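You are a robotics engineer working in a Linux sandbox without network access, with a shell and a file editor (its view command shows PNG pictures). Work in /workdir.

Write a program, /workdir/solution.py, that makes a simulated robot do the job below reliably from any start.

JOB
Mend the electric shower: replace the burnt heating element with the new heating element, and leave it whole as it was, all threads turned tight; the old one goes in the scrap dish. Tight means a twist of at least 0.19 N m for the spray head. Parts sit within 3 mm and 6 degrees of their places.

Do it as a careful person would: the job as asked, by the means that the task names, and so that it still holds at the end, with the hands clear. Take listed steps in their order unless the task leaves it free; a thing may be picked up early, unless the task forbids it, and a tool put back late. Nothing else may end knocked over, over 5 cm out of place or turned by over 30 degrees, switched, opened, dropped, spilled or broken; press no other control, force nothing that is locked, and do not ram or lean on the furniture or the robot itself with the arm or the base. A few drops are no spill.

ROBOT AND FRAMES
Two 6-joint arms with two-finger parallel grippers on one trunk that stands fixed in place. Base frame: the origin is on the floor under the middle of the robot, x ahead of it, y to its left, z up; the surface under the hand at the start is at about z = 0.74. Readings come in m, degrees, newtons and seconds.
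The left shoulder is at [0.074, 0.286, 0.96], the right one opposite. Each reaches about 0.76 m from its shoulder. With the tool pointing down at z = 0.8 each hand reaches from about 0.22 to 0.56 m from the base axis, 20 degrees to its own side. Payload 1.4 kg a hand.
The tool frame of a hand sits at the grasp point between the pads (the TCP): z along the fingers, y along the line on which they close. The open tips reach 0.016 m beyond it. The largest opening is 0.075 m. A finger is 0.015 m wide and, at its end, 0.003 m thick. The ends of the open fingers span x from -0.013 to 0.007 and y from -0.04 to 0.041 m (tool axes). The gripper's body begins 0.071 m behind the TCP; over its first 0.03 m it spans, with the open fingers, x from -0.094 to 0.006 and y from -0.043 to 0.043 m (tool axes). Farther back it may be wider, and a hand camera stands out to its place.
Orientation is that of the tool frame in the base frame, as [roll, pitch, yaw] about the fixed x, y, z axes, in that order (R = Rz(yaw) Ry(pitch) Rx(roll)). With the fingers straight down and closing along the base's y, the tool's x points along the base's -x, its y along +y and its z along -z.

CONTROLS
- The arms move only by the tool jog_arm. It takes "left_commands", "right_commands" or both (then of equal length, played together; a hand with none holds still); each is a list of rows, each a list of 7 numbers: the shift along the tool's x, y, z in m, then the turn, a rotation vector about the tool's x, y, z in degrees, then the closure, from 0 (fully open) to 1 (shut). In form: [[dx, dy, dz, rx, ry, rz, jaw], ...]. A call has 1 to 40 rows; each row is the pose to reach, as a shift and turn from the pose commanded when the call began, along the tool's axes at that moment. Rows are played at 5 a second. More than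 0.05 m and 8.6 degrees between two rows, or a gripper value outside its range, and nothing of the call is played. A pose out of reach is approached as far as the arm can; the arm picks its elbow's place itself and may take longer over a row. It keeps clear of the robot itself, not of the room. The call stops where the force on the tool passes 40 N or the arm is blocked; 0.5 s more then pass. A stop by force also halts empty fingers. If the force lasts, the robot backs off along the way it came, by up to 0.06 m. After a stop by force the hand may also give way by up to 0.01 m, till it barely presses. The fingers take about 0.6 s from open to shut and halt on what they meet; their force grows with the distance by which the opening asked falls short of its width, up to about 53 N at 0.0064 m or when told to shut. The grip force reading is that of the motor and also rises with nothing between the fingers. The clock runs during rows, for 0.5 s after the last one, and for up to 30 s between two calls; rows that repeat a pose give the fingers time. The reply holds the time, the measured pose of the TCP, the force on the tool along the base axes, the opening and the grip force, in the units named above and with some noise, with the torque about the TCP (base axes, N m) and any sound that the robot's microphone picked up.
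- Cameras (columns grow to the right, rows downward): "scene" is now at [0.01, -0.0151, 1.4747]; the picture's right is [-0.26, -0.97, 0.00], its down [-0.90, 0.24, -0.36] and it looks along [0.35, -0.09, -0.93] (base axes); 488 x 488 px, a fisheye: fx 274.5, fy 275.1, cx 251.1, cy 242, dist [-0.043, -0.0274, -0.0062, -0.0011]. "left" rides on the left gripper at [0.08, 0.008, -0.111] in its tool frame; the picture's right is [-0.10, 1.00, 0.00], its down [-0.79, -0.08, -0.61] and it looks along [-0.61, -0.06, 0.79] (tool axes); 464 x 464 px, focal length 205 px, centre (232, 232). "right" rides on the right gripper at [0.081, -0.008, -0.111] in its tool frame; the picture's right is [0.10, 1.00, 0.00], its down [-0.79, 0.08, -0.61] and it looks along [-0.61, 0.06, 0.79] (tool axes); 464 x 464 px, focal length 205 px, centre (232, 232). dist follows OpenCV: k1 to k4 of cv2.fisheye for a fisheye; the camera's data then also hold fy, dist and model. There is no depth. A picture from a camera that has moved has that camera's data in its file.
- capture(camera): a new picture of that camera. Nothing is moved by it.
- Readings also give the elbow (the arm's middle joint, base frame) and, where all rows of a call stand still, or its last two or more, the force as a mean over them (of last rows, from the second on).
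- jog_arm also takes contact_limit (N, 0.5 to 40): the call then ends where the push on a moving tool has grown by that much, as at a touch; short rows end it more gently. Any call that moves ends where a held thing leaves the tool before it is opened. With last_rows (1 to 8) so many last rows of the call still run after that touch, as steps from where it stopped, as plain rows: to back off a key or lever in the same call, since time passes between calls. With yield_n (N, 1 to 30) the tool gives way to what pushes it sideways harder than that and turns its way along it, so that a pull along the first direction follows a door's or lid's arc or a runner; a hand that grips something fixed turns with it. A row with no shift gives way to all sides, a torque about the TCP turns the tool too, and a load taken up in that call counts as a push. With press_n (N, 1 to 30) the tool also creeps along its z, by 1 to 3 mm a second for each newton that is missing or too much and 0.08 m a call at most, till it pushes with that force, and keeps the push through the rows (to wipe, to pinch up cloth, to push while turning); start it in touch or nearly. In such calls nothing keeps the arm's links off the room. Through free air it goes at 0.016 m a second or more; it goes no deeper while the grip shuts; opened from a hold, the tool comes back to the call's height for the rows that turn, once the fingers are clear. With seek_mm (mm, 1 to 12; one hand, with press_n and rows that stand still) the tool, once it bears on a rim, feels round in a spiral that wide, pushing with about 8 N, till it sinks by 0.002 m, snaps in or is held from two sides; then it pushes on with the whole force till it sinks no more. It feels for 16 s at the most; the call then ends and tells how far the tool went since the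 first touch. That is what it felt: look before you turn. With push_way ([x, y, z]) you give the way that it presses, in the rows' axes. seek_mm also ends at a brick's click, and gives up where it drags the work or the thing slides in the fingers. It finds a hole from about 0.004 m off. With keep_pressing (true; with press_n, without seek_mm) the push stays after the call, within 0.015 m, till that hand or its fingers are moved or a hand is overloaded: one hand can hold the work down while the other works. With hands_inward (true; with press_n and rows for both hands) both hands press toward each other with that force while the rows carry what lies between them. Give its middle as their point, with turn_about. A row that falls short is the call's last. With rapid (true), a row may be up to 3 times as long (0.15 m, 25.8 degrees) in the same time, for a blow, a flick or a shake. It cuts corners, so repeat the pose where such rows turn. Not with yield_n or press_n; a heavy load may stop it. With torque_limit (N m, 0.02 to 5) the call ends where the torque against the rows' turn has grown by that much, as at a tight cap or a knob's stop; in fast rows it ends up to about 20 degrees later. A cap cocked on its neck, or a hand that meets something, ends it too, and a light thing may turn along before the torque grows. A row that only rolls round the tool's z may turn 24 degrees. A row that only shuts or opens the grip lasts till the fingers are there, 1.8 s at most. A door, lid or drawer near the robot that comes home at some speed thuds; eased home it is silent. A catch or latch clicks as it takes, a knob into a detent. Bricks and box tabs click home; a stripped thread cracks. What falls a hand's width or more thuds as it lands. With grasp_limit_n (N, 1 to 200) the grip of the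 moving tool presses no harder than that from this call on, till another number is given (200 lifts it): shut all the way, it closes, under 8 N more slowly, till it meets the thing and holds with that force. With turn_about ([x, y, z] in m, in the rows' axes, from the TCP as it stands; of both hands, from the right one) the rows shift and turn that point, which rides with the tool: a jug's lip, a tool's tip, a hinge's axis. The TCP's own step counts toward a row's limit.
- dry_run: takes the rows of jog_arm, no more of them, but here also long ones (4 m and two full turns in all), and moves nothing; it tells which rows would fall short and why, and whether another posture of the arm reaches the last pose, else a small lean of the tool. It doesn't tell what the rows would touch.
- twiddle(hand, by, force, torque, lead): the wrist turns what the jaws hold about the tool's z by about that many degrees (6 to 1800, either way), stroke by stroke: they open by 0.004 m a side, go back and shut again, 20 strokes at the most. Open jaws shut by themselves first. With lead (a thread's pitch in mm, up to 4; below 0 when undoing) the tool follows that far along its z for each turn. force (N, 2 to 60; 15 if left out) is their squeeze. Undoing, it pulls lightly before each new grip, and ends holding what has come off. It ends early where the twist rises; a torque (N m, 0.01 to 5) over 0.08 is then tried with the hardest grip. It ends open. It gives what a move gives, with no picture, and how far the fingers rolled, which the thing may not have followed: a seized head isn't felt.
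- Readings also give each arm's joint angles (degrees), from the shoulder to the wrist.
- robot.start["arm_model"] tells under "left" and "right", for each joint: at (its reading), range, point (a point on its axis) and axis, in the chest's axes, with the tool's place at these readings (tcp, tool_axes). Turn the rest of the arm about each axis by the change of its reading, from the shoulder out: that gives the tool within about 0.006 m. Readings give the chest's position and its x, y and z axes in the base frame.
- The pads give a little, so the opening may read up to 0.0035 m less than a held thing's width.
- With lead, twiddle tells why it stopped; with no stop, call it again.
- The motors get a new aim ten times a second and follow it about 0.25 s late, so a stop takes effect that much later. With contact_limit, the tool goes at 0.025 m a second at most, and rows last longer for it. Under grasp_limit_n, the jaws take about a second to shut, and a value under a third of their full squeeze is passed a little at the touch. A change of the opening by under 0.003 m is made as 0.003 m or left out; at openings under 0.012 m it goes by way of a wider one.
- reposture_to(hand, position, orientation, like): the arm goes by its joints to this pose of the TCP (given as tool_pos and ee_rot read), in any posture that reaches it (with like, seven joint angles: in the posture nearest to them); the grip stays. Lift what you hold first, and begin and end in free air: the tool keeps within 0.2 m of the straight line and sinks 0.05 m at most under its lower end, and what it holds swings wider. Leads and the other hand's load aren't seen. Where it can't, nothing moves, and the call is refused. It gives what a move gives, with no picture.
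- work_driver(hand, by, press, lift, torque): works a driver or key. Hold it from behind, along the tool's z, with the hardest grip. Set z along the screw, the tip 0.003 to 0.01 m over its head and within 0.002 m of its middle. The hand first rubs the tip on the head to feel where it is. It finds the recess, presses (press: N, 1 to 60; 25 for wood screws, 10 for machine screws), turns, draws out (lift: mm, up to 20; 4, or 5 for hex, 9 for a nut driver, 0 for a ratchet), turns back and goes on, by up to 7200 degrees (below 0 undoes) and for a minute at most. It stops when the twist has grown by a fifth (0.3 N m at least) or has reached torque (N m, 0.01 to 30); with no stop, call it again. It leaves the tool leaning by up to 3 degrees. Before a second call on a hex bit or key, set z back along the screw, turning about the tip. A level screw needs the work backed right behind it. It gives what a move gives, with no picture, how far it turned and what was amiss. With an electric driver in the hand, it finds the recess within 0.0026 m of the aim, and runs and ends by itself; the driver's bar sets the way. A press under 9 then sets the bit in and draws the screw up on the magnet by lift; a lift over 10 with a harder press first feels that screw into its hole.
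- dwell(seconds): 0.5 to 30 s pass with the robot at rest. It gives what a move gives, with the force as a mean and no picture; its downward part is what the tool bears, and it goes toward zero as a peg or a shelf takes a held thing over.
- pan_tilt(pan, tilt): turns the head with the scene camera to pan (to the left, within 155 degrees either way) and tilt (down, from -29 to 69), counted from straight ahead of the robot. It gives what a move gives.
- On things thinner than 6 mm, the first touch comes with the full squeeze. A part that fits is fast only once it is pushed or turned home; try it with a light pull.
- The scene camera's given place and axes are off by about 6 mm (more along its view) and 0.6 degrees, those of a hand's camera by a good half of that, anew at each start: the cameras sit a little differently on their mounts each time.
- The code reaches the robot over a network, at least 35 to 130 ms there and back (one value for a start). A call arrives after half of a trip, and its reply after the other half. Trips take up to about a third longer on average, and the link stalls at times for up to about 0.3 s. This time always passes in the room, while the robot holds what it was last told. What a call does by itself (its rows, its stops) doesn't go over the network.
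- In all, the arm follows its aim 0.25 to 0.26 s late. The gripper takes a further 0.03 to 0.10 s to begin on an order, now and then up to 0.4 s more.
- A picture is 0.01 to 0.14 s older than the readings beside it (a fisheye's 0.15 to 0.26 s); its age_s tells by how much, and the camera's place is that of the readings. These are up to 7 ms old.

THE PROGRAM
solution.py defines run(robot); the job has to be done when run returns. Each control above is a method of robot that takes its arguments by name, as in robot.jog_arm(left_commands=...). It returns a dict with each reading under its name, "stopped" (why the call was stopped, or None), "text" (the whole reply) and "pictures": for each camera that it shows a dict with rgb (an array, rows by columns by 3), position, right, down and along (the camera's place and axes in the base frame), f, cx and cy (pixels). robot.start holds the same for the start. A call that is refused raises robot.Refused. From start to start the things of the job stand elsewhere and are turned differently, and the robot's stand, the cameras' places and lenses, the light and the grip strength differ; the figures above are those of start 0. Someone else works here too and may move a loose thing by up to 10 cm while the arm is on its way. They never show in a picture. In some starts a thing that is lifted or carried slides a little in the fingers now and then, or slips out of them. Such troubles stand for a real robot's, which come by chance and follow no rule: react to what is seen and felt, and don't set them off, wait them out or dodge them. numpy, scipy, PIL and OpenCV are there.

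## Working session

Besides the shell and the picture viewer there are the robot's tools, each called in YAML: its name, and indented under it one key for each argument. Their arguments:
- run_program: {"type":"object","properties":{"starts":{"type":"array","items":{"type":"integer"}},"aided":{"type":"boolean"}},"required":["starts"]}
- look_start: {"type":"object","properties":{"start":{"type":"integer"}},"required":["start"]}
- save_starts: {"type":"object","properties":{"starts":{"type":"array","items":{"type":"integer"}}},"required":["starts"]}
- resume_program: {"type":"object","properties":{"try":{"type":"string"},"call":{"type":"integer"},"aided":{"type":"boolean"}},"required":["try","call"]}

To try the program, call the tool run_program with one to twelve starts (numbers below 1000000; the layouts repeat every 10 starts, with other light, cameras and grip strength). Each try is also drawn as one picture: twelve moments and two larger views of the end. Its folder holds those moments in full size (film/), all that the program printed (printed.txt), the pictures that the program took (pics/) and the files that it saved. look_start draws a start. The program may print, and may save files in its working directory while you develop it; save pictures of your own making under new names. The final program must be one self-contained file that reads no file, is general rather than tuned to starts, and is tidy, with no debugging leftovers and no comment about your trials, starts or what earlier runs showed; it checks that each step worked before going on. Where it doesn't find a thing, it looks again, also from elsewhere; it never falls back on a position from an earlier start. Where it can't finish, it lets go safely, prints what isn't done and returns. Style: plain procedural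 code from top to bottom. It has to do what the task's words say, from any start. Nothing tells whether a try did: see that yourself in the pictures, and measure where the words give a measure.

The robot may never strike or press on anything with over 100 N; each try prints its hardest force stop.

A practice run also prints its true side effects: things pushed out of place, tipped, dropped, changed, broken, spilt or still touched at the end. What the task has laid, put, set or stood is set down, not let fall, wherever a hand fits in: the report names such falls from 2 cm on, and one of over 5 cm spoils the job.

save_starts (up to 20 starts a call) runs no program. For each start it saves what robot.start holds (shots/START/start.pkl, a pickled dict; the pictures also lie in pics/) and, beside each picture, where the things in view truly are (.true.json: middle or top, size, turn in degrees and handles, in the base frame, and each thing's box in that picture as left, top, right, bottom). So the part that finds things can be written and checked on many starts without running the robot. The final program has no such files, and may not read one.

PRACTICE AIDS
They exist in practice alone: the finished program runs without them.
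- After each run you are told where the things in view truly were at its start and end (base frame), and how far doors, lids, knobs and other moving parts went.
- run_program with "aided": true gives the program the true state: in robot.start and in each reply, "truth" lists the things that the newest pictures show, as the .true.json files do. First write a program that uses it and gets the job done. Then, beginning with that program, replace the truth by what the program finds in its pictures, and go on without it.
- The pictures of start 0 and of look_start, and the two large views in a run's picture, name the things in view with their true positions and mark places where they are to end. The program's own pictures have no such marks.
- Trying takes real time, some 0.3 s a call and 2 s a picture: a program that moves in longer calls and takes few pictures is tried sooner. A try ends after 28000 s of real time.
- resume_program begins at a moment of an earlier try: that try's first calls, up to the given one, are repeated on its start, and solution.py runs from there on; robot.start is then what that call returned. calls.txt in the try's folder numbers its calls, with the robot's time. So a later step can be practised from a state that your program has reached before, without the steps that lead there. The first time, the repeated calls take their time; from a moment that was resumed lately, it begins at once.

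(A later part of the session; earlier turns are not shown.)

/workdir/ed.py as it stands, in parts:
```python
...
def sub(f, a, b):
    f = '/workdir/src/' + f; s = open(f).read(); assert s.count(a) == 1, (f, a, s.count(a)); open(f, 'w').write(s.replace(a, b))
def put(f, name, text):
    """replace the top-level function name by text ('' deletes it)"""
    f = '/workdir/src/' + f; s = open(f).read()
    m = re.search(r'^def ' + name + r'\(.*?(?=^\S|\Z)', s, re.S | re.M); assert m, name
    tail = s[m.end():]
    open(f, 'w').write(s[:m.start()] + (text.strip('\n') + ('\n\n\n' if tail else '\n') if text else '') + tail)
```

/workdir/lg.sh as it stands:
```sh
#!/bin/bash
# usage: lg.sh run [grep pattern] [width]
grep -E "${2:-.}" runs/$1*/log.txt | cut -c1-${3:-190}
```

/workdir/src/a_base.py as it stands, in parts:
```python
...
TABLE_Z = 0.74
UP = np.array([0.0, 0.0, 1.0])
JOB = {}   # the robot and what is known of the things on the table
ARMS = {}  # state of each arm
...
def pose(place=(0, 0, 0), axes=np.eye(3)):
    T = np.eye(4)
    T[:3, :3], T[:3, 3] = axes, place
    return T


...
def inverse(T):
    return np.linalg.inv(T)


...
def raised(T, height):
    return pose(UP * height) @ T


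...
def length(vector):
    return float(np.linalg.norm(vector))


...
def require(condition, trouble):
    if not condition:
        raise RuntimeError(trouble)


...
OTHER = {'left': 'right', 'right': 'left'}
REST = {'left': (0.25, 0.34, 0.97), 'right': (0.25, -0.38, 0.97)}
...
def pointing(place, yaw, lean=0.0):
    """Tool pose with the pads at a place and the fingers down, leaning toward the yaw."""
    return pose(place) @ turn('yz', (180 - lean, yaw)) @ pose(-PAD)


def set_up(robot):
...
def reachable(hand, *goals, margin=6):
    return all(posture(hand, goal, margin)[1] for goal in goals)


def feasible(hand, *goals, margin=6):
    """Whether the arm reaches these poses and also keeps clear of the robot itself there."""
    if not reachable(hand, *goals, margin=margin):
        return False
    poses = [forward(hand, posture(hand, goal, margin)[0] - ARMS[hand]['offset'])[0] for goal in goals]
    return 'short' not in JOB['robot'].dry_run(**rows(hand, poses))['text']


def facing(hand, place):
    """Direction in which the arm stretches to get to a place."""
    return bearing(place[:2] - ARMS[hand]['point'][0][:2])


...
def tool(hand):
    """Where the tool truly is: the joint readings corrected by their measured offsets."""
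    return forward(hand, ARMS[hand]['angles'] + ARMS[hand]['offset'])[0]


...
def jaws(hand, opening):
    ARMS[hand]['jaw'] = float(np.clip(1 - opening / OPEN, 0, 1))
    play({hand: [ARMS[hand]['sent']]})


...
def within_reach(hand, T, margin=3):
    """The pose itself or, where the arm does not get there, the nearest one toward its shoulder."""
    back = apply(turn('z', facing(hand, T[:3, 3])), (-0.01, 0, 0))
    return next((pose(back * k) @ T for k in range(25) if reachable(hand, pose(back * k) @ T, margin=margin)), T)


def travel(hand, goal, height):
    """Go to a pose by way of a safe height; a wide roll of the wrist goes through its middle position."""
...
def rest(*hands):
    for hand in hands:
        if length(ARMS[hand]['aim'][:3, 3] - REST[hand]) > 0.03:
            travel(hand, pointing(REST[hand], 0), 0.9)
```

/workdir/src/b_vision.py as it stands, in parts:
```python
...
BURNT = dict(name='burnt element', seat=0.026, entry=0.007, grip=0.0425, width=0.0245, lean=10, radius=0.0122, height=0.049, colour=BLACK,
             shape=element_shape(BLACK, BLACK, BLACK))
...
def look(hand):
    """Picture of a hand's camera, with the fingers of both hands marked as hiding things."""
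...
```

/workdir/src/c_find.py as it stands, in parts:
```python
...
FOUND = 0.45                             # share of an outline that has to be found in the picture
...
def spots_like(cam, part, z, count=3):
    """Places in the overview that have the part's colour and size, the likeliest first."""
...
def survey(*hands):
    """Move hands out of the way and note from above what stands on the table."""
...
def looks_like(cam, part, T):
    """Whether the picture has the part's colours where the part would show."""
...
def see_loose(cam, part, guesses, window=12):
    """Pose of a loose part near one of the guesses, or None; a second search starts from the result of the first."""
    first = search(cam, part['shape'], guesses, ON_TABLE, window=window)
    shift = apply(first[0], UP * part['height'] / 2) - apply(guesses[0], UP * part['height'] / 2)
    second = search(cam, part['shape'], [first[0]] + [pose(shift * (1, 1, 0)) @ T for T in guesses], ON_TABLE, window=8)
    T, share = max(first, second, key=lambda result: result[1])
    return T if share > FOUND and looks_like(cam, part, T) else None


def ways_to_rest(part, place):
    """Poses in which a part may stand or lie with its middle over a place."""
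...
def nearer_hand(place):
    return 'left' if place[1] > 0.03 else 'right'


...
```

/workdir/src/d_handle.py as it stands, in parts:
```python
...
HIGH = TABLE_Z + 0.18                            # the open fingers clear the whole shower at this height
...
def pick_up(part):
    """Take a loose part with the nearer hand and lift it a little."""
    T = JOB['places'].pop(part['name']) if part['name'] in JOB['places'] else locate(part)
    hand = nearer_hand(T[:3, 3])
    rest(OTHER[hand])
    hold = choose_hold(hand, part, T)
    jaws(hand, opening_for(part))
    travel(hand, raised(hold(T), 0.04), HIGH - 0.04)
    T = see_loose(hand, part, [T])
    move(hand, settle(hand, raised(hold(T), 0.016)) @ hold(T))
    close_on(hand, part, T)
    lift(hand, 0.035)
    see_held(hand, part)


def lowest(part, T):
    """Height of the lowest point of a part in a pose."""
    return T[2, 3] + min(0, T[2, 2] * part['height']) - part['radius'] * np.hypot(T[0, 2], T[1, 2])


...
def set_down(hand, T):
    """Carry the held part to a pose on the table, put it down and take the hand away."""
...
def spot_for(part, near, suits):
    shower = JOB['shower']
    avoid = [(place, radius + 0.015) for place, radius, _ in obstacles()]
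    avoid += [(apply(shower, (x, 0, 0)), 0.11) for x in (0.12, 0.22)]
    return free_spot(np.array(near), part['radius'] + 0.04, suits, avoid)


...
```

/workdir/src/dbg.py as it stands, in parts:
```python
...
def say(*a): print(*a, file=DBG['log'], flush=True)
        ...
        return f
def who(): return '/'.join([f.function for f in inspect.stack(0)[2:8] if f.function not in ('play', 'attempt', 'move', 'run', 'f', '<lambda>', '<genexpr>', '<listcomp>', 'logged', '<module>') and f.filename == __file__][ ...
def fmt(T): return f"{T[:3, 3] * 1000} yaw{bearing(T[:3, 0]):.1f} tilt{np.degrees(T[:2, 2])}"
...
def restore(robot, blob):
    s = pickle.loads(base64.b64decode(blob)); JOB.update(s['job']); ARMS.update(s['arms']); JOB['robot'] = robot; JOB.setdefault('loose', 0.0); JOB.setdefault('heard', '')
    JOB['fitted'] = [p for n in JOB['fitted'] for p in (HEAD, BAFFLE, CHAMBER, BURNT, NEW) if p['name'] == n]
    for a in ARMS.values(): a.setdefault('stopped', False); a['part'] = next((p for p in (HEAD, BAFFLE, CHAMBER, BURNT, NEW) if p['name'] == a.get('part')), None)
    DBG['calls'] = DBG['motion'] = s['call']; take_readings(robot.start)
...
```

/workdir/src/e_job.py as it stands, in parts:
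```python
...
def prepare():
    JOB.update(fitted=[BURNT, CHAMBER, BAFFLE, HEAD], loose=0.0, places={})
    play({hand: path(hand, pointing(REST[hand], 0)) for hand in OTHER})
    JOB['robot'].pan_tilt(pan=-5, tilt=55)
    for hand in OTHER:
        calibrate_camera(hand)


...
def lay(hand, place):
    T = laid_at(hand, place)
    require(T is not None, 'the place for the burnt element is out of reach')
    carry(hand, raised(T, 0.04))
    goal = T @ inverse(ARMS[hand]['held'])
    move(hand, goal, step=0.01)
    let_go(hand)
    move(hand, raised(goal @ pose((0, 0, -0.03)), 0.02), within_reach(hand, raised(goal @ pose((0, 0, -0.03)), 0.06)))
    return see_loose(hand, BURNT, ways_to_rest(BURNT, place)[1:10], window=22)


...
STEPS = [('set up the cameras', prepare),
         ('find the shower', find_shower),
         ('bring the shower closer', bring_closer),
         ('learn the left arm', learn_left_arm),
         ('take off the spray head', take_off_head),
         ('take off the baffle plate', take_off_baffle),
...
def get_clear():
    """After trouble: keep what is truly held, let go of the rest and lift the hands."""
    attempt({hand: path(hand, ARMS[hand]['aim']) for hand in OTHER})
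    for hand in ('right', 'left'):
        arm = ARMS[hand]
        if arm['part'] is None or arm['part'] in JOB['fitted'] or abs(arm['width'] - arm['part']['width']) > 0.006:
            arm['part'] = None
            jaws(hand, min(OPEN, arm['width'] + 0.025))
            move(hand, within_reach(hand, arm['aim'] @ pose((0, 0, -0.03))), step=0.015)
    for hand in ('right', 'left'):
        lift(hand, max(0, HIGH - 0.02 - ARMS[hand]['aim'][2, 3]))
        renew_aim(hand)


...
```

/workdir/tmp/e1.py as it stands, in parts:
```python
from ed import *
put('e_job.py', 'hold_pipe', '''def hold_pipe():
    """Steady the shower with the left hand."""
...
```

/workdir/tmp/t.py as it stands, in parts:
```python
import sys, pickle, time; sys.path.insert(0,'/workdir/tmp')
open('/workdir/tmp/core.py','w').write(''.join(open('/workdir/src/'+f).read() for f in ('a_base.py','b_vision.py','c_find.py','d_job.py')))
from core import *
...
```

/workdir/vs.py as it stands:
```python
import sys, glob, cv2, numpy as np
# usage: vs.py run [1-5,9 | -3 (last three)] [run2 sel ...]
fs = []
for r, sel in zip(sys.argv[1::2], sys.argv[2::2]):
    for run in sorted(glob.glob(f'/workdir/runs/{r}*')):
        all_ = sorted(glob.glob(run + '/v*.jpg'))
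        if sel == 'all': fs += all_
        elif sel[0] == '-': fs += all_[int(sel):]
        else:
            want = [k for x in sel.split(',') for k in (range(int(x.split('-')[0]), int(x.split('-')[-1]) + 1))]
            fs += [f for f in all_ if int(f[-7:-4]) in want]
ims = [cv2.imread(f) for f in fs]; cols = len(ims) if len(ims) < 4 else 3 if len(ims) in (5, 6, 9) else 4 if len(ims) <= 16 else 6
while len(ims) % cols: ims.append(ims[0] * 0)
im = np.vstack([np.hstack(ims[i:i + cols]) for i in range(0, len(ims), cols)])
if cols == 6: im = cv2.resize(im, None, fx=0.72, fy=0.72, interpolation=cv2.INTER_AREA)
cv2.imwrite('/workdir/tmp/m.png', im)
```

View /workdir/tmp/m.png

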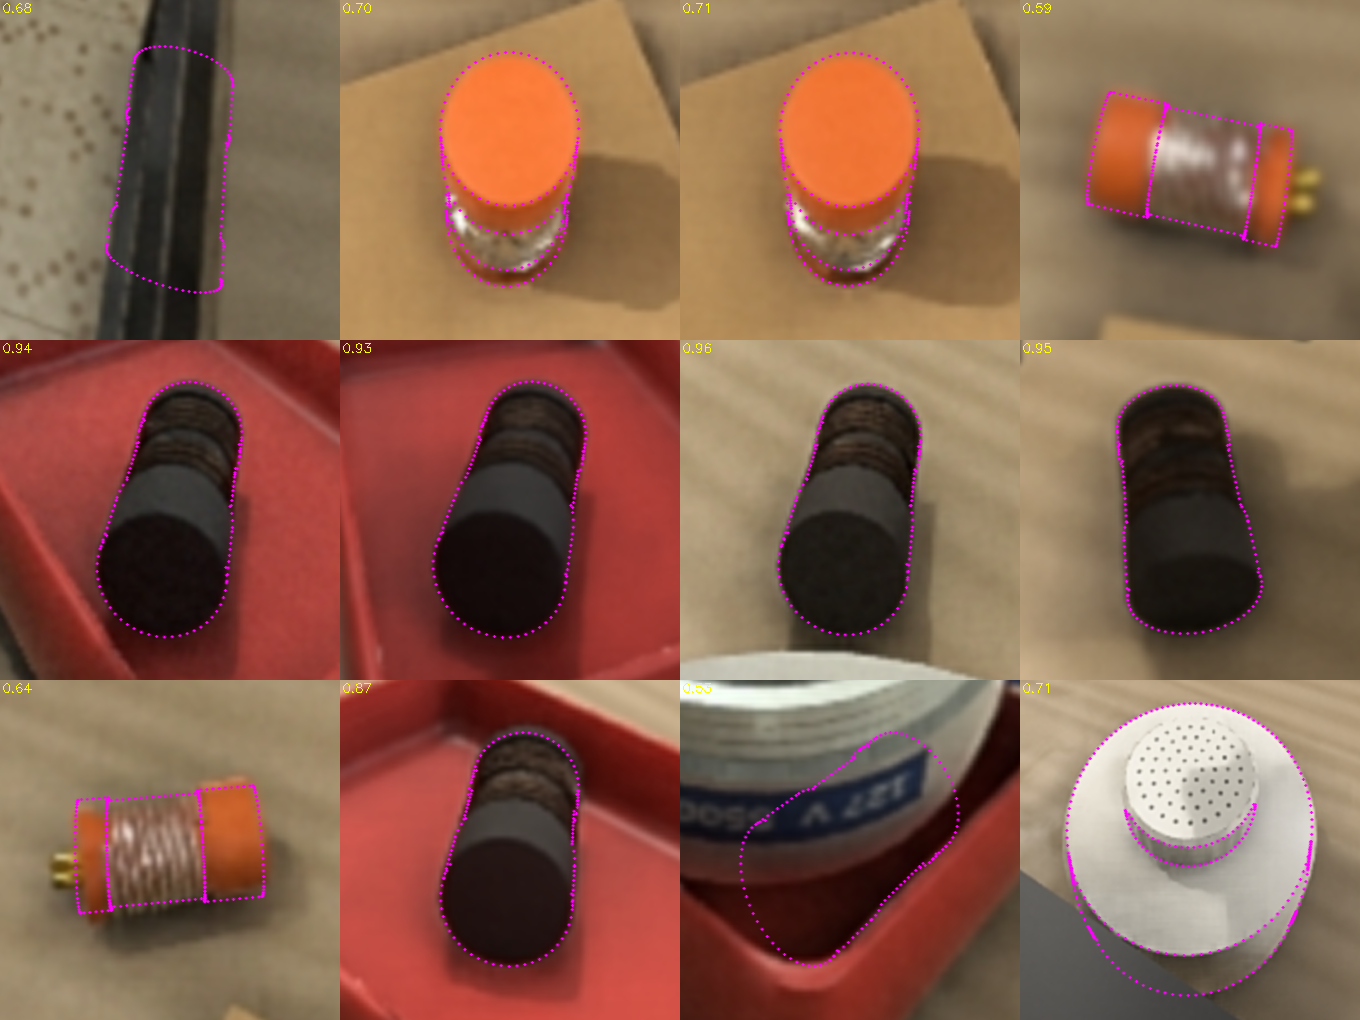

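```bash
cd /workdir && python3 - <<'EOF'
from ed import *
sub('c_find.py', "return T if share > FOUND and looks_like(cam, part, T) else None", "return T if share > (0.75 if part is BURNT else FOUND) and looks_like(cam, part, T) else None")
put('c_find.py', 'locate', '''
def look_down_at(hand, spot):
    """Bring a hand's camera over a place on the table and take a picture."""
    rest(OTHER[hand])
    stands = [within_reach(hand, pointing(np.r_[spot[:2], TABLE_Z + 0.135], facing(hand, spot) + swing, 15))
              for swing in (0, 40, -40, 75, -75)]
    travel(hand, next((T for T in stands if feasible(hand, raised(T, 0.045), T, margin=3)), stands[0]), HIGH)
    return look(hand)


def locate(part):
    """Pose of a loose part: each place that has its colour from above is looked at from close by."""
    spots = spots_like(survey('left', 'right'), part, TABLE_Z + 0.025, count=8)
    spots = [spot for spot in spots if length(spot[:2] - JOB['shower'][:2, 3]) > 0.05]
    if part['name'] in JOB['last seen']:
        last = JOB['last seen'][part['name']]
        spots = [spot for spot in spots if length(spot[:2] - last[:2]) < 0.25][:2] + [last]
    for spot in spots[:3]:
        T = see_loose(look_down_at(nearer_hand(spot), spot), part, ways_to_rest(part, spot), window=22)
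        if T is not None:
            return T
    JOB['last seen'].pop(part['name'], None)
    raise RuntimeError(f'the {part["name"]} is not to be found')
''')
sub('d_handle.py', "    T = see_loose(hand, part, [T])\n", "    JOB['last seen'][part['name']], T = T[:3, 3], see_loose(look(hand), part, [T])\n    require(T is not None, f'the {part[\"name\"]} is not where it was')\n")
sub('e_job.py', "loose=0.0, places={})", "loose=0.0, places={})\n    JOB['last seen'] = {}")
sub('e_job.py', "    return see_loose(hand, BURNT, ways_to_rest(BURNT, place)[1:10], window=22)\n",
 "    JOB['last seen'][BURNT['name']], T = place, see_loose(look(hand), BURNT, ways_to_rest(BURNT, place), window=22)\n    require(T is not None, 'the burnt element is not where it was laid')\n    return T\n")
sub('e_job.py', """            arm['part'] = None
            jaws(hand, min""", """            if arm['part'] is not None:
                JOB['last seen'][arm['part']['name']] = tool(hand)[:3, 3]
            arm['part'] = None
            jaws(hand, min""")
sub('dbg.py', "JOB.setdefault('heard', '')", "JOB.setdefault('heard', ''); JOB.setdefault('last seen', {})")
put('e_job.py', 'run', '''
def give_up():
    """Put down what the hands still hold and take them away."""
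    get_clear()
    for hand, arm in ARMS.items():
        if arm['part'] is not None:
            now = arm['aim'] @ arm['held']

            def lowered(place):
                return pose(place - now[:3, 3] + UP * (now[2, 3] - lowest(arm['part'], now))) @ now

            set_down(hand, lowered(spot_for(arm['part'], (0.35, 0.6 * REST[hand][1]),
                                            lambda place: reachable(hand, lowered(place) @ inverse(arm['held'])))))
    rest('left', 'right')


def succeeds(name, step, tries=4):
    """Do a step, and again after any trouble."""
    for again in range(tries):
        try:
            if again:
                get_clear()
            step()
            return True
        except (RuntimeError, JOB['robot'].Refused) as trouble:
            print(f'Trouble in the step "{name}": {trouble}')
            say('TROUBLE', name, trouble)
    return False


def run(robot):
    set_up(robot)
    not_done = []
    for number, (name, step) in enumerate(STEPS):
        if not succeeds(name, step):
            succeeds('let go', give_up, tries=2)
            not_done += [name] if step is scrap else [name for name, _ in STEPS[number:]]
            if step is not scrap:
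                break
    print('Not done: ' + ', '.join(not_done) if not_done else 'The shower is mended.')
''')
sub('dbg.py', "'logged', '<module>'", "'logged', 'succeeds', '<module>'")
EOF
python3 mk.py
```

```text
(no output)
```

run_program:
  starts: [0,1,2,3,4,5,6,7,8,9]
  aided: true

```text
start 0: the program ran to its end; ended at 569 s after 380 calls; force stops 1, the hardest at 40 N; side effects: none; picture: runs/037_start0/film.png
truly, at the start (base frame, m): electric shower middle [0.537, -0.132, 0.77], turned -80.0 degrees; new heating element middle [0.512, -0.335, 0.771], turned -67.0 degrees; spray head middle [0.54, -0.15, 0.822], turned -80.0 degrees; scrap dish top [0.483, 0.173, 0.744], turned -76.0 degrees; card holder middle [0.512, -0.335, 0.747], turned -67.0 degrees; scrap dish middle [0.483, 0.173, 0.752], turned -76.0 degrees
truly, at the end (base frame, m): electric shower middle [0.531, -0.133, 0.77], turned -79.0 degrees; spray head middle [0.534, -0.15, 0.822], turned -5.0 degrees; burnt heating element middle [0.484, 0.177, 0.757], turned -43.0 degrees; scrap dish top [0.483, 0.173, 0.744], turned -76.0 degrees; card holder middle [0.508, -0.334, 0.747], turned -67.0 degrees; scrap dish middle [0.483, 0.173, 0.752], turned -76.0 degrees
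truly, parts that move: kitchen light switch slides from 0 (shut) to 4 (open) mm: -0 at the start, -0 to -0 on the way, -0 at the end
Trouble in the step "take off the heating chamber": a move was stopped: stopped in row 1 (left hand): the force on the tool passed its limit at 40 N (the readings are from after the stop); the commanded pose is now the measured one
The shower is mended.

start 1: the program ran to its end; ended at 584 s after 400 calls; force stops 0; side effects: none; picture: runs/037_start1/film.png
truly, at the start (base frame, m): electric shower middle [0.499, -0.131, 0.77], turned -97.0 degrees; new heating element middle [0.526, -0.285, 0.752], turned -91.0 degrees; spray head middle [0.497, -0.148, 0.822], turned -97.0 degrees; scrap dish top [0.508, 0.172, 0.744], turned -88.0 degrees; card holder middle [0.457, -0.311, 0.747], turned -88.0 degrees; scrap dish middle [0.508, 0.172, 0.752], turned -88.0 degrees
truly, at the end (base frame, m): electric shower middle [0.495, -0.131, 0.77], turned -96.0 degrees; spray head middle [0.493, -0.149, 0.822], turned -21.0 degrees; burnt heating element middle [0.51, 0.179, 0.757], turned -46.0 degrees; scrap dish top [0.508, 0.172, 0.744], turned -88.0 degrees; card holder middle [0.457, -0.311, 0.747], turned -88.0 degrees; scrap dish middle [0.508, 0.172, 0.752], turned -88.0 degrees
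truly, parts that move: kitchen light switch slides from 0 (shut) to 4 (open) mm: -0 at the start, -0 to -0 on the way, -0 at the end
The shower is mended.

start 2: the program ran to its end; ended at 411 s after 255 calls; force stops 0; side effects: none; picture: runs/037_start2/film.png
truly, at the start (base frame, m): electric shower middle [0.514, -0.123, 0.77], turned -72.0 degrees; new heating element middle [0.494, -0.371, 0.771], turned -103.0 degrees; spray head middle [0.52, -0.14, 0.822], turned -72.0 degrees; scrap dish top [0.525, 0.112, 0.744], turned -111.0 degrees; card holder middle [0.494, -0.371, 0.747], turned -103.0 degrees; scrap dish middle [0.525, 0.112, 0.752], turned -111.0 degrees
truly, at the end (base frame, m): electric shower middle [0.357, -0.03, 0.77], turned -78.0 degrees; baffle plate middle [0.298, -0.421, 0.752], turned -117.0 degrees; new heating element middle [0.428, -0.164, 0.753], turned -82.0 degrees; heating chamber middle [0.255, -0.148, 0.768], turned -52.0 degrees; spray head middle [0.326, -0.269, 0.776], turned -8.0 degrees; burnt heating element middle [0.515, 0.116, 0.757], turned -54.0 degrees; scrap dish top [0.525, 0.112, 0.744], turned -111.0 degrees; card holder middle [0.491, -0.371, 0.747], turned -103.0 degrees; scrap dish middle [0.525, 0.112, 0.752], turned -111.0 degrees
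truly, parts that move: kitchen light switch slides from 0 (shut) to 4 (open) mm: -0 at the start, -0 to -0 on the way, -0 at the end
Trouble in the step "fit the new element": the right hand does not see the shower where it was
Trouble in the step "fit the new element": the right hand does not see the shower where it was
Trouble in the step "fit the new element": the right hand does not see the shower where it was
Trouble in the step "fit the new element": the right hand does not see the shower where it was
Not done: fit the new element, fit the heating chamber, fit the baffle plate, put on the spray head, screw the spray head tight, put the shower back, take the hands away

start 3: the program ran to its end; ended at 321 s after 231 calls; force stops 1, the hardest at 40 N; side effects: wj element old is still touched; picture: runs/037_start3/film.png
truly, at the start (base frame, m): electric shower middle [0.504, -0.083, 0.77], turned -94.0 degrees; new heating element middle [0.464, -0.263, 0.771], turned -89.0 degrees; spray head middle [0.503, -0.101, 0.822], turned -94.0 degrees; scrap dish top [0.486, 0.239, 0.744], turned -64.0 degrees; card holder middle [0.464, -0.263, 0.747], turned -89.0 degrees; scrap dish middle [0.486, 0.239, 0.752], turned -64.0 degrees
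truly, at the end (base frame, m): electric shower middle [0.38, -0.03, 0.77], turned -73.0 degrees; baffle plate middle [0.426, -0.387, 0.752], turned -105.0 degrees; new heating element middle [0.464, -0.263, 0.771], turned -89.0 degrees; heating chamber middle [0.303, -0.416, 0.768], turned -113.0 degrees; spray head middle [0.318, -0.277, 0.776], turned -10.0 degrees; burnt heating element middle [0.395, -0.197, 0.783], turned -38.0 degrees; scrap dish top [0.486, 0.239, 0.744], turned -64.0 degrees; card holder middle [0.464, -0.263, 0.747], turned -89.0 degrees; scrap dish middle [0.486, 0.239, 0.752], turned -64.0 degrees; leaflet middle [0.833, -0.1, 0.873], turned -91.0 degrees
truly, parts that move: kitchen light switch slides from 0 (shut) to 4 (open) mm: -0 at the start, -0 to -0 on the way, -0 at the end
Trouble in the step "take off the heating chamber": a move was stopped: stopped in row 1 (left hand): the force on the tool passed its limit at 40 N (the readings are from after the stop); the commanded pose is now the measured one
Trouble in the step "lay the burnt element in the dish": the place for the burnt element is out of reach
Trouble in the step "lay the burnt element in the dish": the place for the burnt element is out of reach
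Trouble in the step "lay the burnt element in the dish": the place for the burnt element is out of reach
Trouble in the step "lay the burnt element in the dish": the place for the burnt element is out of reach
Trouble in the step "let go": the burnt element is not to be seen between the fingers
Trouble in the step "let go": a place is out of reach of the left hand
Not done: lay the burnt element in the dish, fit the new element, fit the heating chamber, fit the baffle plate, put on the spray head, screw the spray head tight, put the shower back, take the hands away

start 4: the program ran to its end; ended at 301 s after 214 calls; force stops 0; side effects: wj element is still touched; picture: runs/037_start4/film.png
truly, at the start (base frame, m): electric shower middle [0.518, -0.066, 0.77], turned -108.0 degrees; new heating element middle [0.417, -0.336, 0.752], turned 77.0 degrees; spray head middle [0.513, -0.083, 0.822], turned -108.0 degrees; scrap dish top [0.476, 0.182, 0.744], turned -101.0 degrees; card holder middle [0.51, -0.271, 0.747], turned -104.0 degrees; scrap dish middle [0.476, 0.182, 0.752], turned -101.0 degrees
truly, at the end (base frame, m): electric shower middle [0.391, -0.023, 0.77], turned -69.0 degrees; baffle plate middle [0.303, -0.422, 0.752], turned -116.0 degrees; new heating element middle [0.415, -0.338, 0.789], turned 169.0 degrees; heating chamber middle [0.262, -0.151, 0.768], turned -52.0 degrees; spray head middle [0.332, -0.263, 0.776], turned -9.0 degrees; burnt heating element middle [0.479, 0.191, 0.757], turned -43.0 degrees; scrap dish top [0.476, 0.182, 0.744], turned -101.0 degrees; card holder middle [0.51, -0.271, 0.747], turned -104.0 degrees; scrap dish middle [0.476, 0.182, 0.752], turned -101.0 degrees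; leaflet middle [0.817, -0.104, 0.873], turned -92.0 degrees
Trouble in the step "fit the new element": row 30 steps farther than a row can; nothing moved
Trouble in the step "fit the new element": a place is out of reach of the left hand
Trouble in the step "fit the new element": a place is out of reach of the left hand
Trouble in the step "fit the new element": a place is out of reach of the left hand
Trouble in the step "let go": a place is out of reach of the left hand
Trouble in the step "let go": a place is out of reach of the left hand
Not done: fit the new element, fit the heating chamber, fit the baffle plate, put on the spray head, screw the spray head tight, put the shower back, take the hands away

start 5: the program ran to its end; ended at 551 s after 394 calls; force stops 0; side effects: none; picture: runs/037_start5/film.png
truly, at the start (base frame, m): electric shower middle [0.493, -0.101, 0.77], turned -110.0 degrees; new heating element middle [0.497, -0.357, 0.771], turned -100.0 degrees; spray head middle [0.487, -0.117, 0.822], turned -110.0 degrees; scrap dish top [0.505, 0.119, 0.744], turned -93.0 degrees; scrap dish middle [0.505, 0.119, 0.752], turned -93.0 degrees; card holder middle [0.497, -0.357, 0.747], turned -100.0 degrees
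truly, at the end (base frame, m): electric shower middle [0.369, -0.031, 0.77], turned -67.0 degrees; baffle plate middle [0.376, -0.047, 0.828], turned -66.0 degrees; heating chamber middle [0.376, -0.047, 0.793], turned -67.0 degrees; spray head middle [0.353, -0.234, 0.776], turned 8.0 degrees; burnt heating element middle [0.495, 0.116, 0.757], turned -47.0 degrees; scrap dish top [0.505, 0.119, 0.744], turned -93.0 degrees; card holder middle [0.494, -0.357, 0.747], turned -100.0 degrees; scrap dish middle [0.505, 0.119, 0.752], turned -93.0 degrees
truly, parts that move: kitchen light switch slides from 0 (shut) to 4 (open) mm: -0 at the start, -0 to -0 on the way, -0 at the end
Trouble in the step "put on the spray head": the spray head does not go into its seat
Trouble in the step "put on the spray head": the left hand does not see the shower where it was
Trouble in the step "put on the spray head": the left hand does not see the shower where it was
Trouble in the step "put on the spray head": the left hand does not see the shower where it was
Not done: put on the spray head, screw the spray head tight, put the shower back, take the hands away

start 6: the program ran to its end; ended at 647 s after 459 calls; force stops 0; side effects: none; picture: runs/037_start6/film.png
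truly, at the start (base frame, m): electric shower middle [0.502, 0.048, 0.77], turned -88.0 degrees; new heating element middle [0.549, -0.175, 0.752], turned 57.0 degrees; spray head middle [0.502, 0.03, 0.822], turned -88.0 degrees; scrap dish top [0.475, 0.285, 0.744], turned -84.0 degrees; card holder middle [0.443, -0.194, 0.747], turned -93.0 degrees; scrap dish middle [0.475, 0.285, 0.752], turned -84.0 degrees
truly, at the end (base frame, m): electric shower middle [0.498, 0.052, 0.77], turned -87.0 degrees; spray head middle [0.499, 0.034, 0.822], turned -12.0 degrees; burnt heating element middle [0.466, 0.289, 0.757], turned -92.0 degrees; scrap dish top [0.475, 0.285, 0.744], turned -84.0 degrees; scrap dish middle [0.475, 0.285, 0.752], turned -84.0 degrees; card holder middle [0.443, -0.194, 0.747], turned -93.0 degrees
truly, parts that move: kitchen light switch slides from 0 (shut) to 4 (open) mm: -0 at the start, -0 to -0 on the way, -0 at the end
Trouble in the step "fit the new element": the new element cannot be taken the right way round
The shower is mended.

start 7: the program ran to its end; ended at 588 s after 411 calls; force stops 0; side effects: none; picture: runs/037_start7/film.png
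truly, at the start (base frame, m): electric shower middle [0.508, -0.085, 0.77], turned -103.0 degrees; new heating element middle [0.488, -0.265, 0.771], turned -115.0 degrees; spray head middle [0.505, -0.102, 0.822], turned -103.0 degrees; scrap dish top [0.482, 0.206, 0.744], turned -78.0 degrees; card holder middle [0.488, -0.265, 0.747], turned -115.0 degrees; scrap dish middle [0.482, 0.206, 0.752], turned -78.0 degrees
truly, at the end (base frame, m): electric shower middle [0.502, -0.086, 0.77], turned -101.0 degrees; spray head middle [0.498, -0.103, 0.822], turned -27.0 degrees; burnt heating element middle [0.49, 0.216, 0.757], turned -40.0 degrees; scrap dish top [0.482, 0.206, 0.744], turned -78.0 degrees; card holder middle [0.486, -0.265, 0.747], turned -115.0 degrees; scrap dish middle [0.482, 0.206, 0.752], turned -78.0 degrees
truly, parts that move: kitchen light switch slides from 0 (shut) to 4 (open) mm: -0 at the start, -0 to -0 on the way, -0 at the end
Trouble in the step "screw the spray head tight": a move was stopped: out of reach
The shower is mended.

start 8: the program ran to its end; ended at 620 s after 431 calls; force stops 0; side effects: none; picture: runs/037_start8/film.png
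truly, at the start (base frame, m): electric shower middle [0.503, -0.029, 0.77], turned -105.0 degrees; new heating element middle [0.361, -0.157, 0.752], turned -30.0 degrees; spray head middle [0.498, -0.047, 0.822], turned -105.0 degrees; scrap dish top [0.479, 0.195, 0.744], turned -90.0 degrees; scrap dish middle [0.479, 0.195, 0.752], turned -90.0 degrees; card holder middle [0.501, -0.256, 0.747], turned -87.0 degrees
truly, at the end (base frame, m): electric shower middle [0.493, -0.03, 0.77], turned -104.0 degrees; spray head middle [0.489, -0.047, 0.822], turned -30.0 degrees; burnt heating element middle [0.486, 0.202, 0.757], turned -40.0 degrees; scrap dish top [0.479, 0.195, 0.744], turned -90.0 degrees; card holder middle [0.501, -0.256, 0.747], turned -87.0 degrees; scrap dish middle [0.479, 0.195, 0.752], turned -90.0 degrees
truly, parts that move: kitchen light switch slides from 0 (shut) to 4 (open) mm: -0 at the start, -0 to -0 on the way, -0 at the end
The shower is mended.

start 9: the program ran to its end; ended at 626 s after 449 calls; force stops 0; side effects: none; picture: runs/037_start9/film.png
truly, at the start (base frame, m): electric shower middle [0.513, -0.078, 0.77], turned -102.0 degrees; new heating element middle [0.473, -0.317, 0.771], turned -67.0 degrees; spray head middle [0.509, -0.095, 0.822], turned -102.0 degrees; scrap dish top [0.505, 0.179, 0.744], turned -69.0 degrees; card holder middle [0.473, -0.317, 0.747], turned -67.0 degrees; scrap dish middle [0.505, 0.179, 0.752], turned -69.0 degrees
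truly, at the end (base frame, m): electric shower middle [0.514, -0.081, 0.77], turned -108.0 degrees; spray head middle [0.508, -0.098, 0.822], turned -11.0 degrees; burnt heating element middle [0.517, 0.19, 0.757], turned -47.0 degrees; scrap dish top [0.505, 0.179, 0.744], turned -69.0 degrees; card holder middle [0.47, -0.318, 0.747], turned -67.0 degrees; scrap dish middle [0.505, 0.179, 0.752], turned -69.0 degrees
Trouble in the step "take off the spray head": a move was stopped: stopped in row 4 (right hand): the held thing left the tool; the commanded pose is now the measured one
Trouble in the step "fit the baffle plate": a move was stopped: stopped in row 5 (right hand): the held thing left the tool; the commanded pose is now the measured one
The shower is mended.
```

```bash
cd /workdir; ./lg.sh 037_start2 "^v|^==|TROUBLE" 150 | tail -22; echo; ./lg.sh 037_start5 "^   set_in|miss |TROUBLE" 130 | tail -42
```

```text
v34 set_in/see_both/see_shower share 0.42 [359.5 -46.5 741.6] yaw103.5 tilt[5.5 0.9]
TROUBLE fit the new element the right hand does not see the shower where it was
== 9r2 call 203 t=314.7 electric  [0.357, -0.03, 0.77] y-78.0 t0 [0.74, 0.8] | baffle pl [0.298, -0.421, 0.752] y-117.0 t0 [0.74, 0.765] | new heati [
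v35 fit_part/measure_pins/see_held share 0.61 [448.7   0.8 911.4] yaw179.3 tilt[ -0.3 -55.8]
v36 fit_part/measure_pins/see_offered share 0.89 [451.7  -5.7 905.8] yaw179.2 tilt[ -0.5 -55.8]
v37 pins share 0.00 [451.7  -5.7 905.8] yaw-1.0 tilt[ -0.5 -55.8]
v38 set_in/see_both/see_shower share 0.30 [362.9 -39.3 733.4] yaw101.5 tilt[-1.3 -1.2]
TROUBLE fit the new element the right hand does not see the shower where it was
== 9r3 call 218 t=343.5 electric  [0.357, -0.03, 0.77] y-78.0 t0 [0.74, 0.8] | baffle pl [0.298, -0.421, 0.752] y-117.0 t0 [0.74, 0.765] | new heati [
v39 fit_part/measure_pins/see_held share 0.61 [449.1   1.6 911.7] yaw-1.1 tilt[ -0.6 -55.8]
v40 fit_part/measure_pins/see_offered share 0.92 [452.   -5.3 906.6] yaw-1.1 tilt[ -0.6 -55.8]
v41 pins share 0.00 [452.   -5.3 906.6] yaw178.6 tilt[ -0.6 -55.8]
v42 set_in/see_both/see_shower share 0.27 [361.5 -40.3 735.3] yaw100.6 tilt[-1.5 -0.2]
TROUBLE fit the new element the right hand does not see the shower where it was
== 9r4 call 233 t=371.9 electric  [0.357, -0.03, 0.77] y-78.0 t0 [0.74, 0.8] | baffle pl [0.298, -0.421, 0.752] y-117.0 t0 [0.74, 0.765] | new heati [
v43 fit_part/measure_pins/see_held share 0.61 [449.7   2.2 913.3] yaw178.7 tilt[ -0.6 -55.8]
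v44 fit_part/measure_pins/see_offered share 0.90 [453.   -5.3 907.5] yaw178.7 tilt[ -0.7 -55.8]
v45 pins share 0.00 [453.   -5.3 907.5] yaw178.7 tilt[ -0.7 -55.8]
v46 set_in/see_both/see_shower share 0.34 [366.7 -43.5 737.8] yaw105.8 tilt[ 0.1 -2.1]
TROUBLE fit the new element the right hand does not see the shower where it was
v47 give_up/set_down/see_held share 0.74 [ 398.5 -168.7  757.3] yaw99.4 tilt[-0.5  0. ]
== end call 255 t=411.1 electric  [0.357, -0.03, 0.77] y-78.0 t0 [0.74, 0.8] | baffle pl [0.298, -0.421, 0.752] y-117.0 t0 [0.74, 0.765] | new heati [

   miss [ 1.6 -0.2  0. ]
   set_in new element 9 [ 0.6 -0.5  3.3] yaw-3.9 tilt[-1.6 -1.4] below rim 1.7
   miss [-1.6 -0.3 -0. ]
   set_in new element 10 [ 0.1 -4.   4.5] yaw-3.7 tilt[-0.4 -1.8] below rim 0.2
   miss [2.3 1.  0. ]
   set_in new element 11 [ 0.2  0.1 -1.1] yaw-3.5 tilt[-0.5 -2.3] below rim 5.6
   set_in heating chamber 0 [2.5 1.5 3.2] yaw-0.2 tilt[ 0.1 -0.2] below rim 0.0
   miss [-2.1 -2.8 -0. ]
   set_in heating chamber 1 [ 0.6  0.1 -0.4] yaw0.1 tilt[0.5 0.1] below rim 3.9
   set_in baffle plate 0 [3.5 1.1 4.5] yaw0.4 tilt[ 0.2 -0. ] below rim 0.0
   miss [-1.6 -1.3  0. ]
   set_in baffle plate 1 [2.2 1.3 4.7] yaw0.4 tilt[ 0.2 -0.6] below rim 0.1
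   miss [-2.8  1.1  0. ]
   set_in baffle plate 2 [ 0.2  0.3 -0.7] yaw0.2 tilt[ 0.4 -0.6] below rim 5.2
   set_in spray head 0 [-0.3 -2.3 16.1] yaw0.1 tilt[0.3 0.2] below rim 0.0
   miss [-0.7 -2.9  0.1]
   set_in spray head 1 [ 1.8  1.8 15.9] yaw-0.1 tilt[-0.3 -0.2] below rim 0.4
   miss [-1.7 -0.8 -0. ]
   set_in spray head 2 [ 2.3  0.3 15.3] yaw-0.1 tilt[-0.8 -0.2] below rim 0.6
   miss [-0.8  0.9 -0. ]
   set_in spray head 3 [ 2.5  1.1 15.4] yaw-0.1 tilt[-0.7 -0.3] below rim 0.4
   miss [-1.5  0.6 -0. ]
   set_in spray head 4 [ 0.6 -1.5 15.7] yaw-0.2 tilt[-0.3 -0. ] below rim 0.4
   miss [ 1.7 -0.4  0. ]
   set_in spray head 5 [ 0.5 -1.3 15.7] yaw-0.0 tilt[-0.1 -0.1] below rim 0.3
   miss [ 1.6 -0.5  0. ]
   set_in spray head 6 [ 2.6  0.1 15.7] yaw-0.1 tilt[-0.5 -0.4] below rim 0.5
   miss [-0.6  0.8 -0. ]
   set_in spray head 7 [ 1.2  0.9 15.2] yaw-0.2 tilt[-0.4 -0.6] below rim 0.5
   miss [-0.9 -0.3 -0. ]
   set_in spray head 8 [-0.6 -1.2 15.3] yaw-0.3 tilt[-0.4  0.1] below rim 0.3
   miss [ 1.8 -1.2  0. ]
   set_in spray head 9 [ 2.5  0.6 15.3] yaw-0.2 tilt[-0.4 -0.6] below rim 0.6
   miss [-1.1  0.9 -0. ]
   set_in spray head 10 [ 2.4  0.4 15.6] yaw-0.2 tilt[-0.2 -0.5] below rim 0.5
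   miss [-0.8  0.7 -0. ]
   set_in spray head 11 [ 1.2 -1.9 15.2] yaw-0.2 tilt[-0.3 -0.2] below rim 0.4
   miss [1.6 0.8 0. ]
TROUBLE put on the spray head the spray head does not go into its seat
TROUBLE put on the spray head the left hand does not see the shower where it was
TROUBLE put on the spray head the left hand does not see the shower where it was
TROUBLE put on the spray head the left hand does not see the shower where it was
```

```bash
cd /workdir && ./lg.sh 037_start3 "^v|^==|TROUBLE|dish " 150 | tail -24; echo; ./lg.sh 037_start4 "." 170 | grep -B12 -m1 TROUBLE
```

```text
== 8 call 191 t=278.5 electric  [0.38, -0.03, 0.77] y-73.0 t0 [0.74, 0.8] | baffle pl [0.426, -0.387, 0.752] y-105.0 t0 [0.74, 0.765] | new heati [0.4
   dish [478.2 249.1 744. ] [100.6 131.5]
v24 scrap/see_held share 0.98 [459.9 230.  830. ] yaw142.4 tilt[-17.3 -22.7]
   dish [477.3 262.9 744. ] [108.7 138.2]
TROUBLE lay the burnt element in the dish the place for the burnt element is out of reach
== 8r2 call 200 t=291.4 electric  [0.38, -0.03, 0.77] y-73.0 t0 [0.74, 0.8] | baffle pl [0.426, -0.387, 0.752] y-105.0 t0 [0.74, 0.765] | new heati [0
   dish [478.4 248.8 744. ] [ 99.6 132.8]
v25 scrap/see_held share 0.98 [459.7 228.7 829.4] yaw142.4 tilt[-17.4 -22.7]
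   dish [478.2 262.6 744. ] [107.3 139.5]
TROUBLE lay the burnt element in the dish the place for the burnt element is out of reach
== 8r3 call 209 t=299.0 electric  [0.38, -0.03, 0.77] y-73.0 t0 [0.74, 0.8] | baffle pl [0.426, -0.387, 0.752] y-105.0 t0 [0.74, 0.765] | new heati [0
   dish [478.8 249.4 744. ] [ 99.3 131.5]
v26 scrap/see_held share 0.98 [458.8 230.1 829.4] yaw142.6 tilt[-17.3 -22.7]
   dish [476.7 262.6 744. ] [107.3 138.2]
TROUBLE lay the burnt element in the dish the place for the burnt element is out of reach
== 8r4 call 218 t=306.5 electric  [0.38, -0.03, 0.77] y-73.0 t0 [0.74, 0.8] | baffle pl [0.426, -0.387, 0.752] y-105.0 t0 [0.74, 0.765] | new heati [0
   dish [478.3 249.1 744. ] [ 99.1 132.5]
v27 scrap/see_held share 0.98 [459.7 228.8 833.9] yaw142.5 tilt[-17.5 -22.8]
   dish [479.1 262.3 744. ] [108.7 138.2]
TROUBLE lay the burnt element in the dish the place for the burnt element is out of reach
v28 give_up/set_down/see_held share 0.17 [ 386.5 -174.1  756.8] yaw142.8 tilt[-16.9 -22.2]
TROUBLE let go the burnt element is not to be seen between the fingers
TROUBLE let go a place is out of reach of the left hand
== end call 231 t=321.4 electric  [0.38, -0.03, 0.77] y-73.0 t0 [0.74, 0.8] | baffle pl [0.426, -0.387, 0.752] y-105.0 t0 [0.74, 0.765] | new heati [0

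v27 pick_up/locate/see_loose share 0.70 [ 412.3 -310.8  752.9] yaw-106.6 tilt[-15.5 -55.1]
  dry every row is in reach
  #189 t276 fetch/pick_up/jaws r n1 p[ 412.  -354.9  888.8] lag[0.5 0.3 2.1][-0.  -0.1  0.3] F[1.0, -0.6, 0.6] T[0.01, 0.0, 0.0] w0.049 
  #190 t281 fetch/pick_up/travel r n20 p[ 420.3 -317.3  804.3] lag[ 1.5 -1.3  2.2][-0.  -0.3  0.1] F[-0.3, 1.0, 0.9] T[-0.02, 0.09, -0.01] w0.049 
v28 fetch/pick_up/see_loose share 0.82 [ 410.6 -312.8  751.5] yaw78.3 tilt[-13.6 -55.7]
v29 fetch/pick_up/see_loose share 0.82 [ 410.6 -312.9  751.7] yaw77.3 tilt[-13.5 -55.7]
  #192 t282 fetch/pick_up/settle r n2 p[ 418.7 -317.6  779.2] lag[1.3 0.9 2.6][-0.4 -0.5 -0. ] F[-1.0, -0.2, 0.1] T[-0.03, -0.01, -0.06] w0.049 
  #193 t283 fetch/pick_up/settle r n2 p[ 417.9 -318.9  776.7] lag[1.5 0.2 2.2][-0.4 -0.7 -0. ] F[0.6, -0.4, 0.6] T[-0.01, -0.01, -0.01] w0.049 
  #194 t284 fit_part/fetch/pick_up r n1 p[ 415.3 -318.6  759. ] lag[-0.8  0.2  0.8][-0.4  0.3 -0. ] F[0.2, 0.0, 1.5] T[0.01, 0.07, 0.0] w0.049 
  #195 t285 close_on/grip/jaws r n1 p[ 414.9 -318.2  759.5] lag[-1.2  0.6  1.3][-0.1  0.2  0.1] F[2.8, 0.8, -0.1] T[0.01, -0.01, 0.0] w0.0238 
  #196 t286 fetch/pick_up/lift r n3 p[ 414.6 -318.3  789.3] lag[-1.4  0.5 -4.4][-0.1  0.2  0.1] F[0.6, -1.0, -0.1] T[0.02, -0.01, -0.04] w0.0238 
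v30 fetch/pick_up/see_held share 0.81 [ 408.1 -313.8  780.2] yaw-115.2 tilt[-13.5 -55.7]
TROUBLE fit the new element row 30 steps farther than a row can; nothing moved
```

```bash
cd /workdir && python3 vs.py 037_start2 34,38,42,46 037_start5 -8; ./lg.sh 037_start5 "^   set_in new|^v.*pins" 130 | head -14;  ./lg.sh 037_start5 "^== 1[23]" 420
```

```text
v31 fit_part/measure_pins/see_held share 0.65 [451.6  -1.2 910.8] yaw106.9 tilt[ -1.9 -55.9]
v32 fit_part/measure_pins/see_offered share 0.91 [452.4  -9.6 907.9] yaw107.1 tilt[ -1.9 -55.9]
v33 pins share 0.00 [452.4  -9.6 907.9] yaw177.5 tilt[ -1.9 -55.9]
   set_in new element 0 [4.5 3.6 4.7] yaw-3.9 tilt[-0.2 -1.9] below rim 0.0
   set_in new element 1 [2.2 2.6 4.9] yaw-3.8 tilt[ 0.2 -1.8] below rim 0.0
   set_in new element 2 [ 1.9 -0.5  4.6] yaw-3.9 tilt[-0.3 -2.1] below rim 0.0
   set_in new element 3 [ 0.6 -1.2  4.3] yaw-3.9 tilt[-1.  -2.2] below rim 0.3
   set_in new element 4 [ 0.  -2.7  4.5] yaw-3.9 tilt[-1.4 -2.1] below rim 0.2
   set_in new element 5 [-0.2 -1.   4.7] yaw-3.9 tilt[-1.4 -3.3] below rim 0.2
   set_in new element 6 [-0.2 -1.4  4.7] yaw-3.9 tilt[-1.7 -3. ] below rim 0.3
   set_in new element 7 [-0.7 -0.7  4.8] yaw-3.9 tilt[-1.4 -2.7] below rim 0.0
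   set_in new element 8 [-0.7 -2.7  4.6] yaw-3.9 tilt[-1.2 -2.2] below rim 0.2
   set_in new element 9 [ 0.6 -0.5  3.3] yaw-3.9 tilt[-1.6 -1.4] below rim 1.7
   set_in new element 10 [ 0.1 -4.   4.5] yaw-3.7 tilt[-0.4 -1.8] below rim 0.2
== 12 call 297 t=425.1 electric  [0.371, -0.03, 0.77] y-67.0 t0 [0.74, 0.8] | baffle pl [0.377, -0.046, 0.828] y-65.0 t0 [0.815, 0.84] | new heati [0.378, -0.046, 0.791] y-71.0 t0 [0.766, 0.815] | heating c [0.378, -0.046, 0.793] y-67.0 t0 [0.765, 0.821] | spray hea [0.323, -0.273, 0.776] y-9.0 t0 [0.74, 0.812] | burnt hea [0.495, 0.116, 0.757] y-47.0 t90 [0.743, 0.77] | scrap dis [0.505, 0.119, 0.752] y-93.0 t0 [0.7
== 12r2 call 360 t=500.9 electric  [0.369, -0.031, 0.77] y-67.0 t0 [0.74, 0.8] | baffle pl [0.376, -0.047, 0.828] y-66.0 t0 [0.815, 0.84] | new heati [0.376, -0.047, 0.791] y-71.0 t0 [0.766, 0.815] | heating c [0.376, -0.047, 0.793] y-67.0 t0 [0.765, 0.821] | spray hea [0.38, -0.046, 0.857] y8.0 t0 [0.821, 0.893] | burnt hea [0.495, 0.116, 0.757] y-47.0 t90 [0.743, 0.77] | scrap dis [0.505, 0.119, 0.752] y-93.0 t0 [0
== 12r3 call 369 t=513.1 electric  [0.369, -0.031, 0.77] y-67.0 t0 [0.74, 0.8] | baffle pl [0.376, -0.047, 0.828] y-66.0 t0 [0.815, 0.84] | new heati [0.376, -0.047, 0.791] y-71.0 t0 [0.766, 0.815] | heating c [0.376, -0.047, 0.793] y-67.0 t0 [0.765, 0.821] | spray hea [0.38, -0.046, 0.857] y8.0 t0 [0.821, 0.893] | burnt hea [0.495, 0.116, 0.757] y-47.0 t90 [0.743, 0.77] | scrap dis [0.505, 0.119, 0.752] y-93.0 t0 [0
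== 12r4 call 378 t=525.3 electric  [0.369, -0.031, 0.77] y-67.0 t0 [0.74, 0.8] | baffle pl [0.376, -0.047, 0.828] y-66.0 t0 [0.815, 0.84] | new heati [0.376, -0.047, 0.791] y-71.0 t0 [0.766, 0.815] | heating c [0.376, -0.047, 0.793] y-67.0 t0 [0.765, 0.821] | spray hea [0.38, -0.046, 0.857] y8.0 t0 [0.821, 0.893] | burnt hea [0.495, 0.116, 0.757] y-47.0 t90 [0.743, 0.77] | scrap dis [0.505, 0.119, 0.752] y-93.0 t0 [0
```

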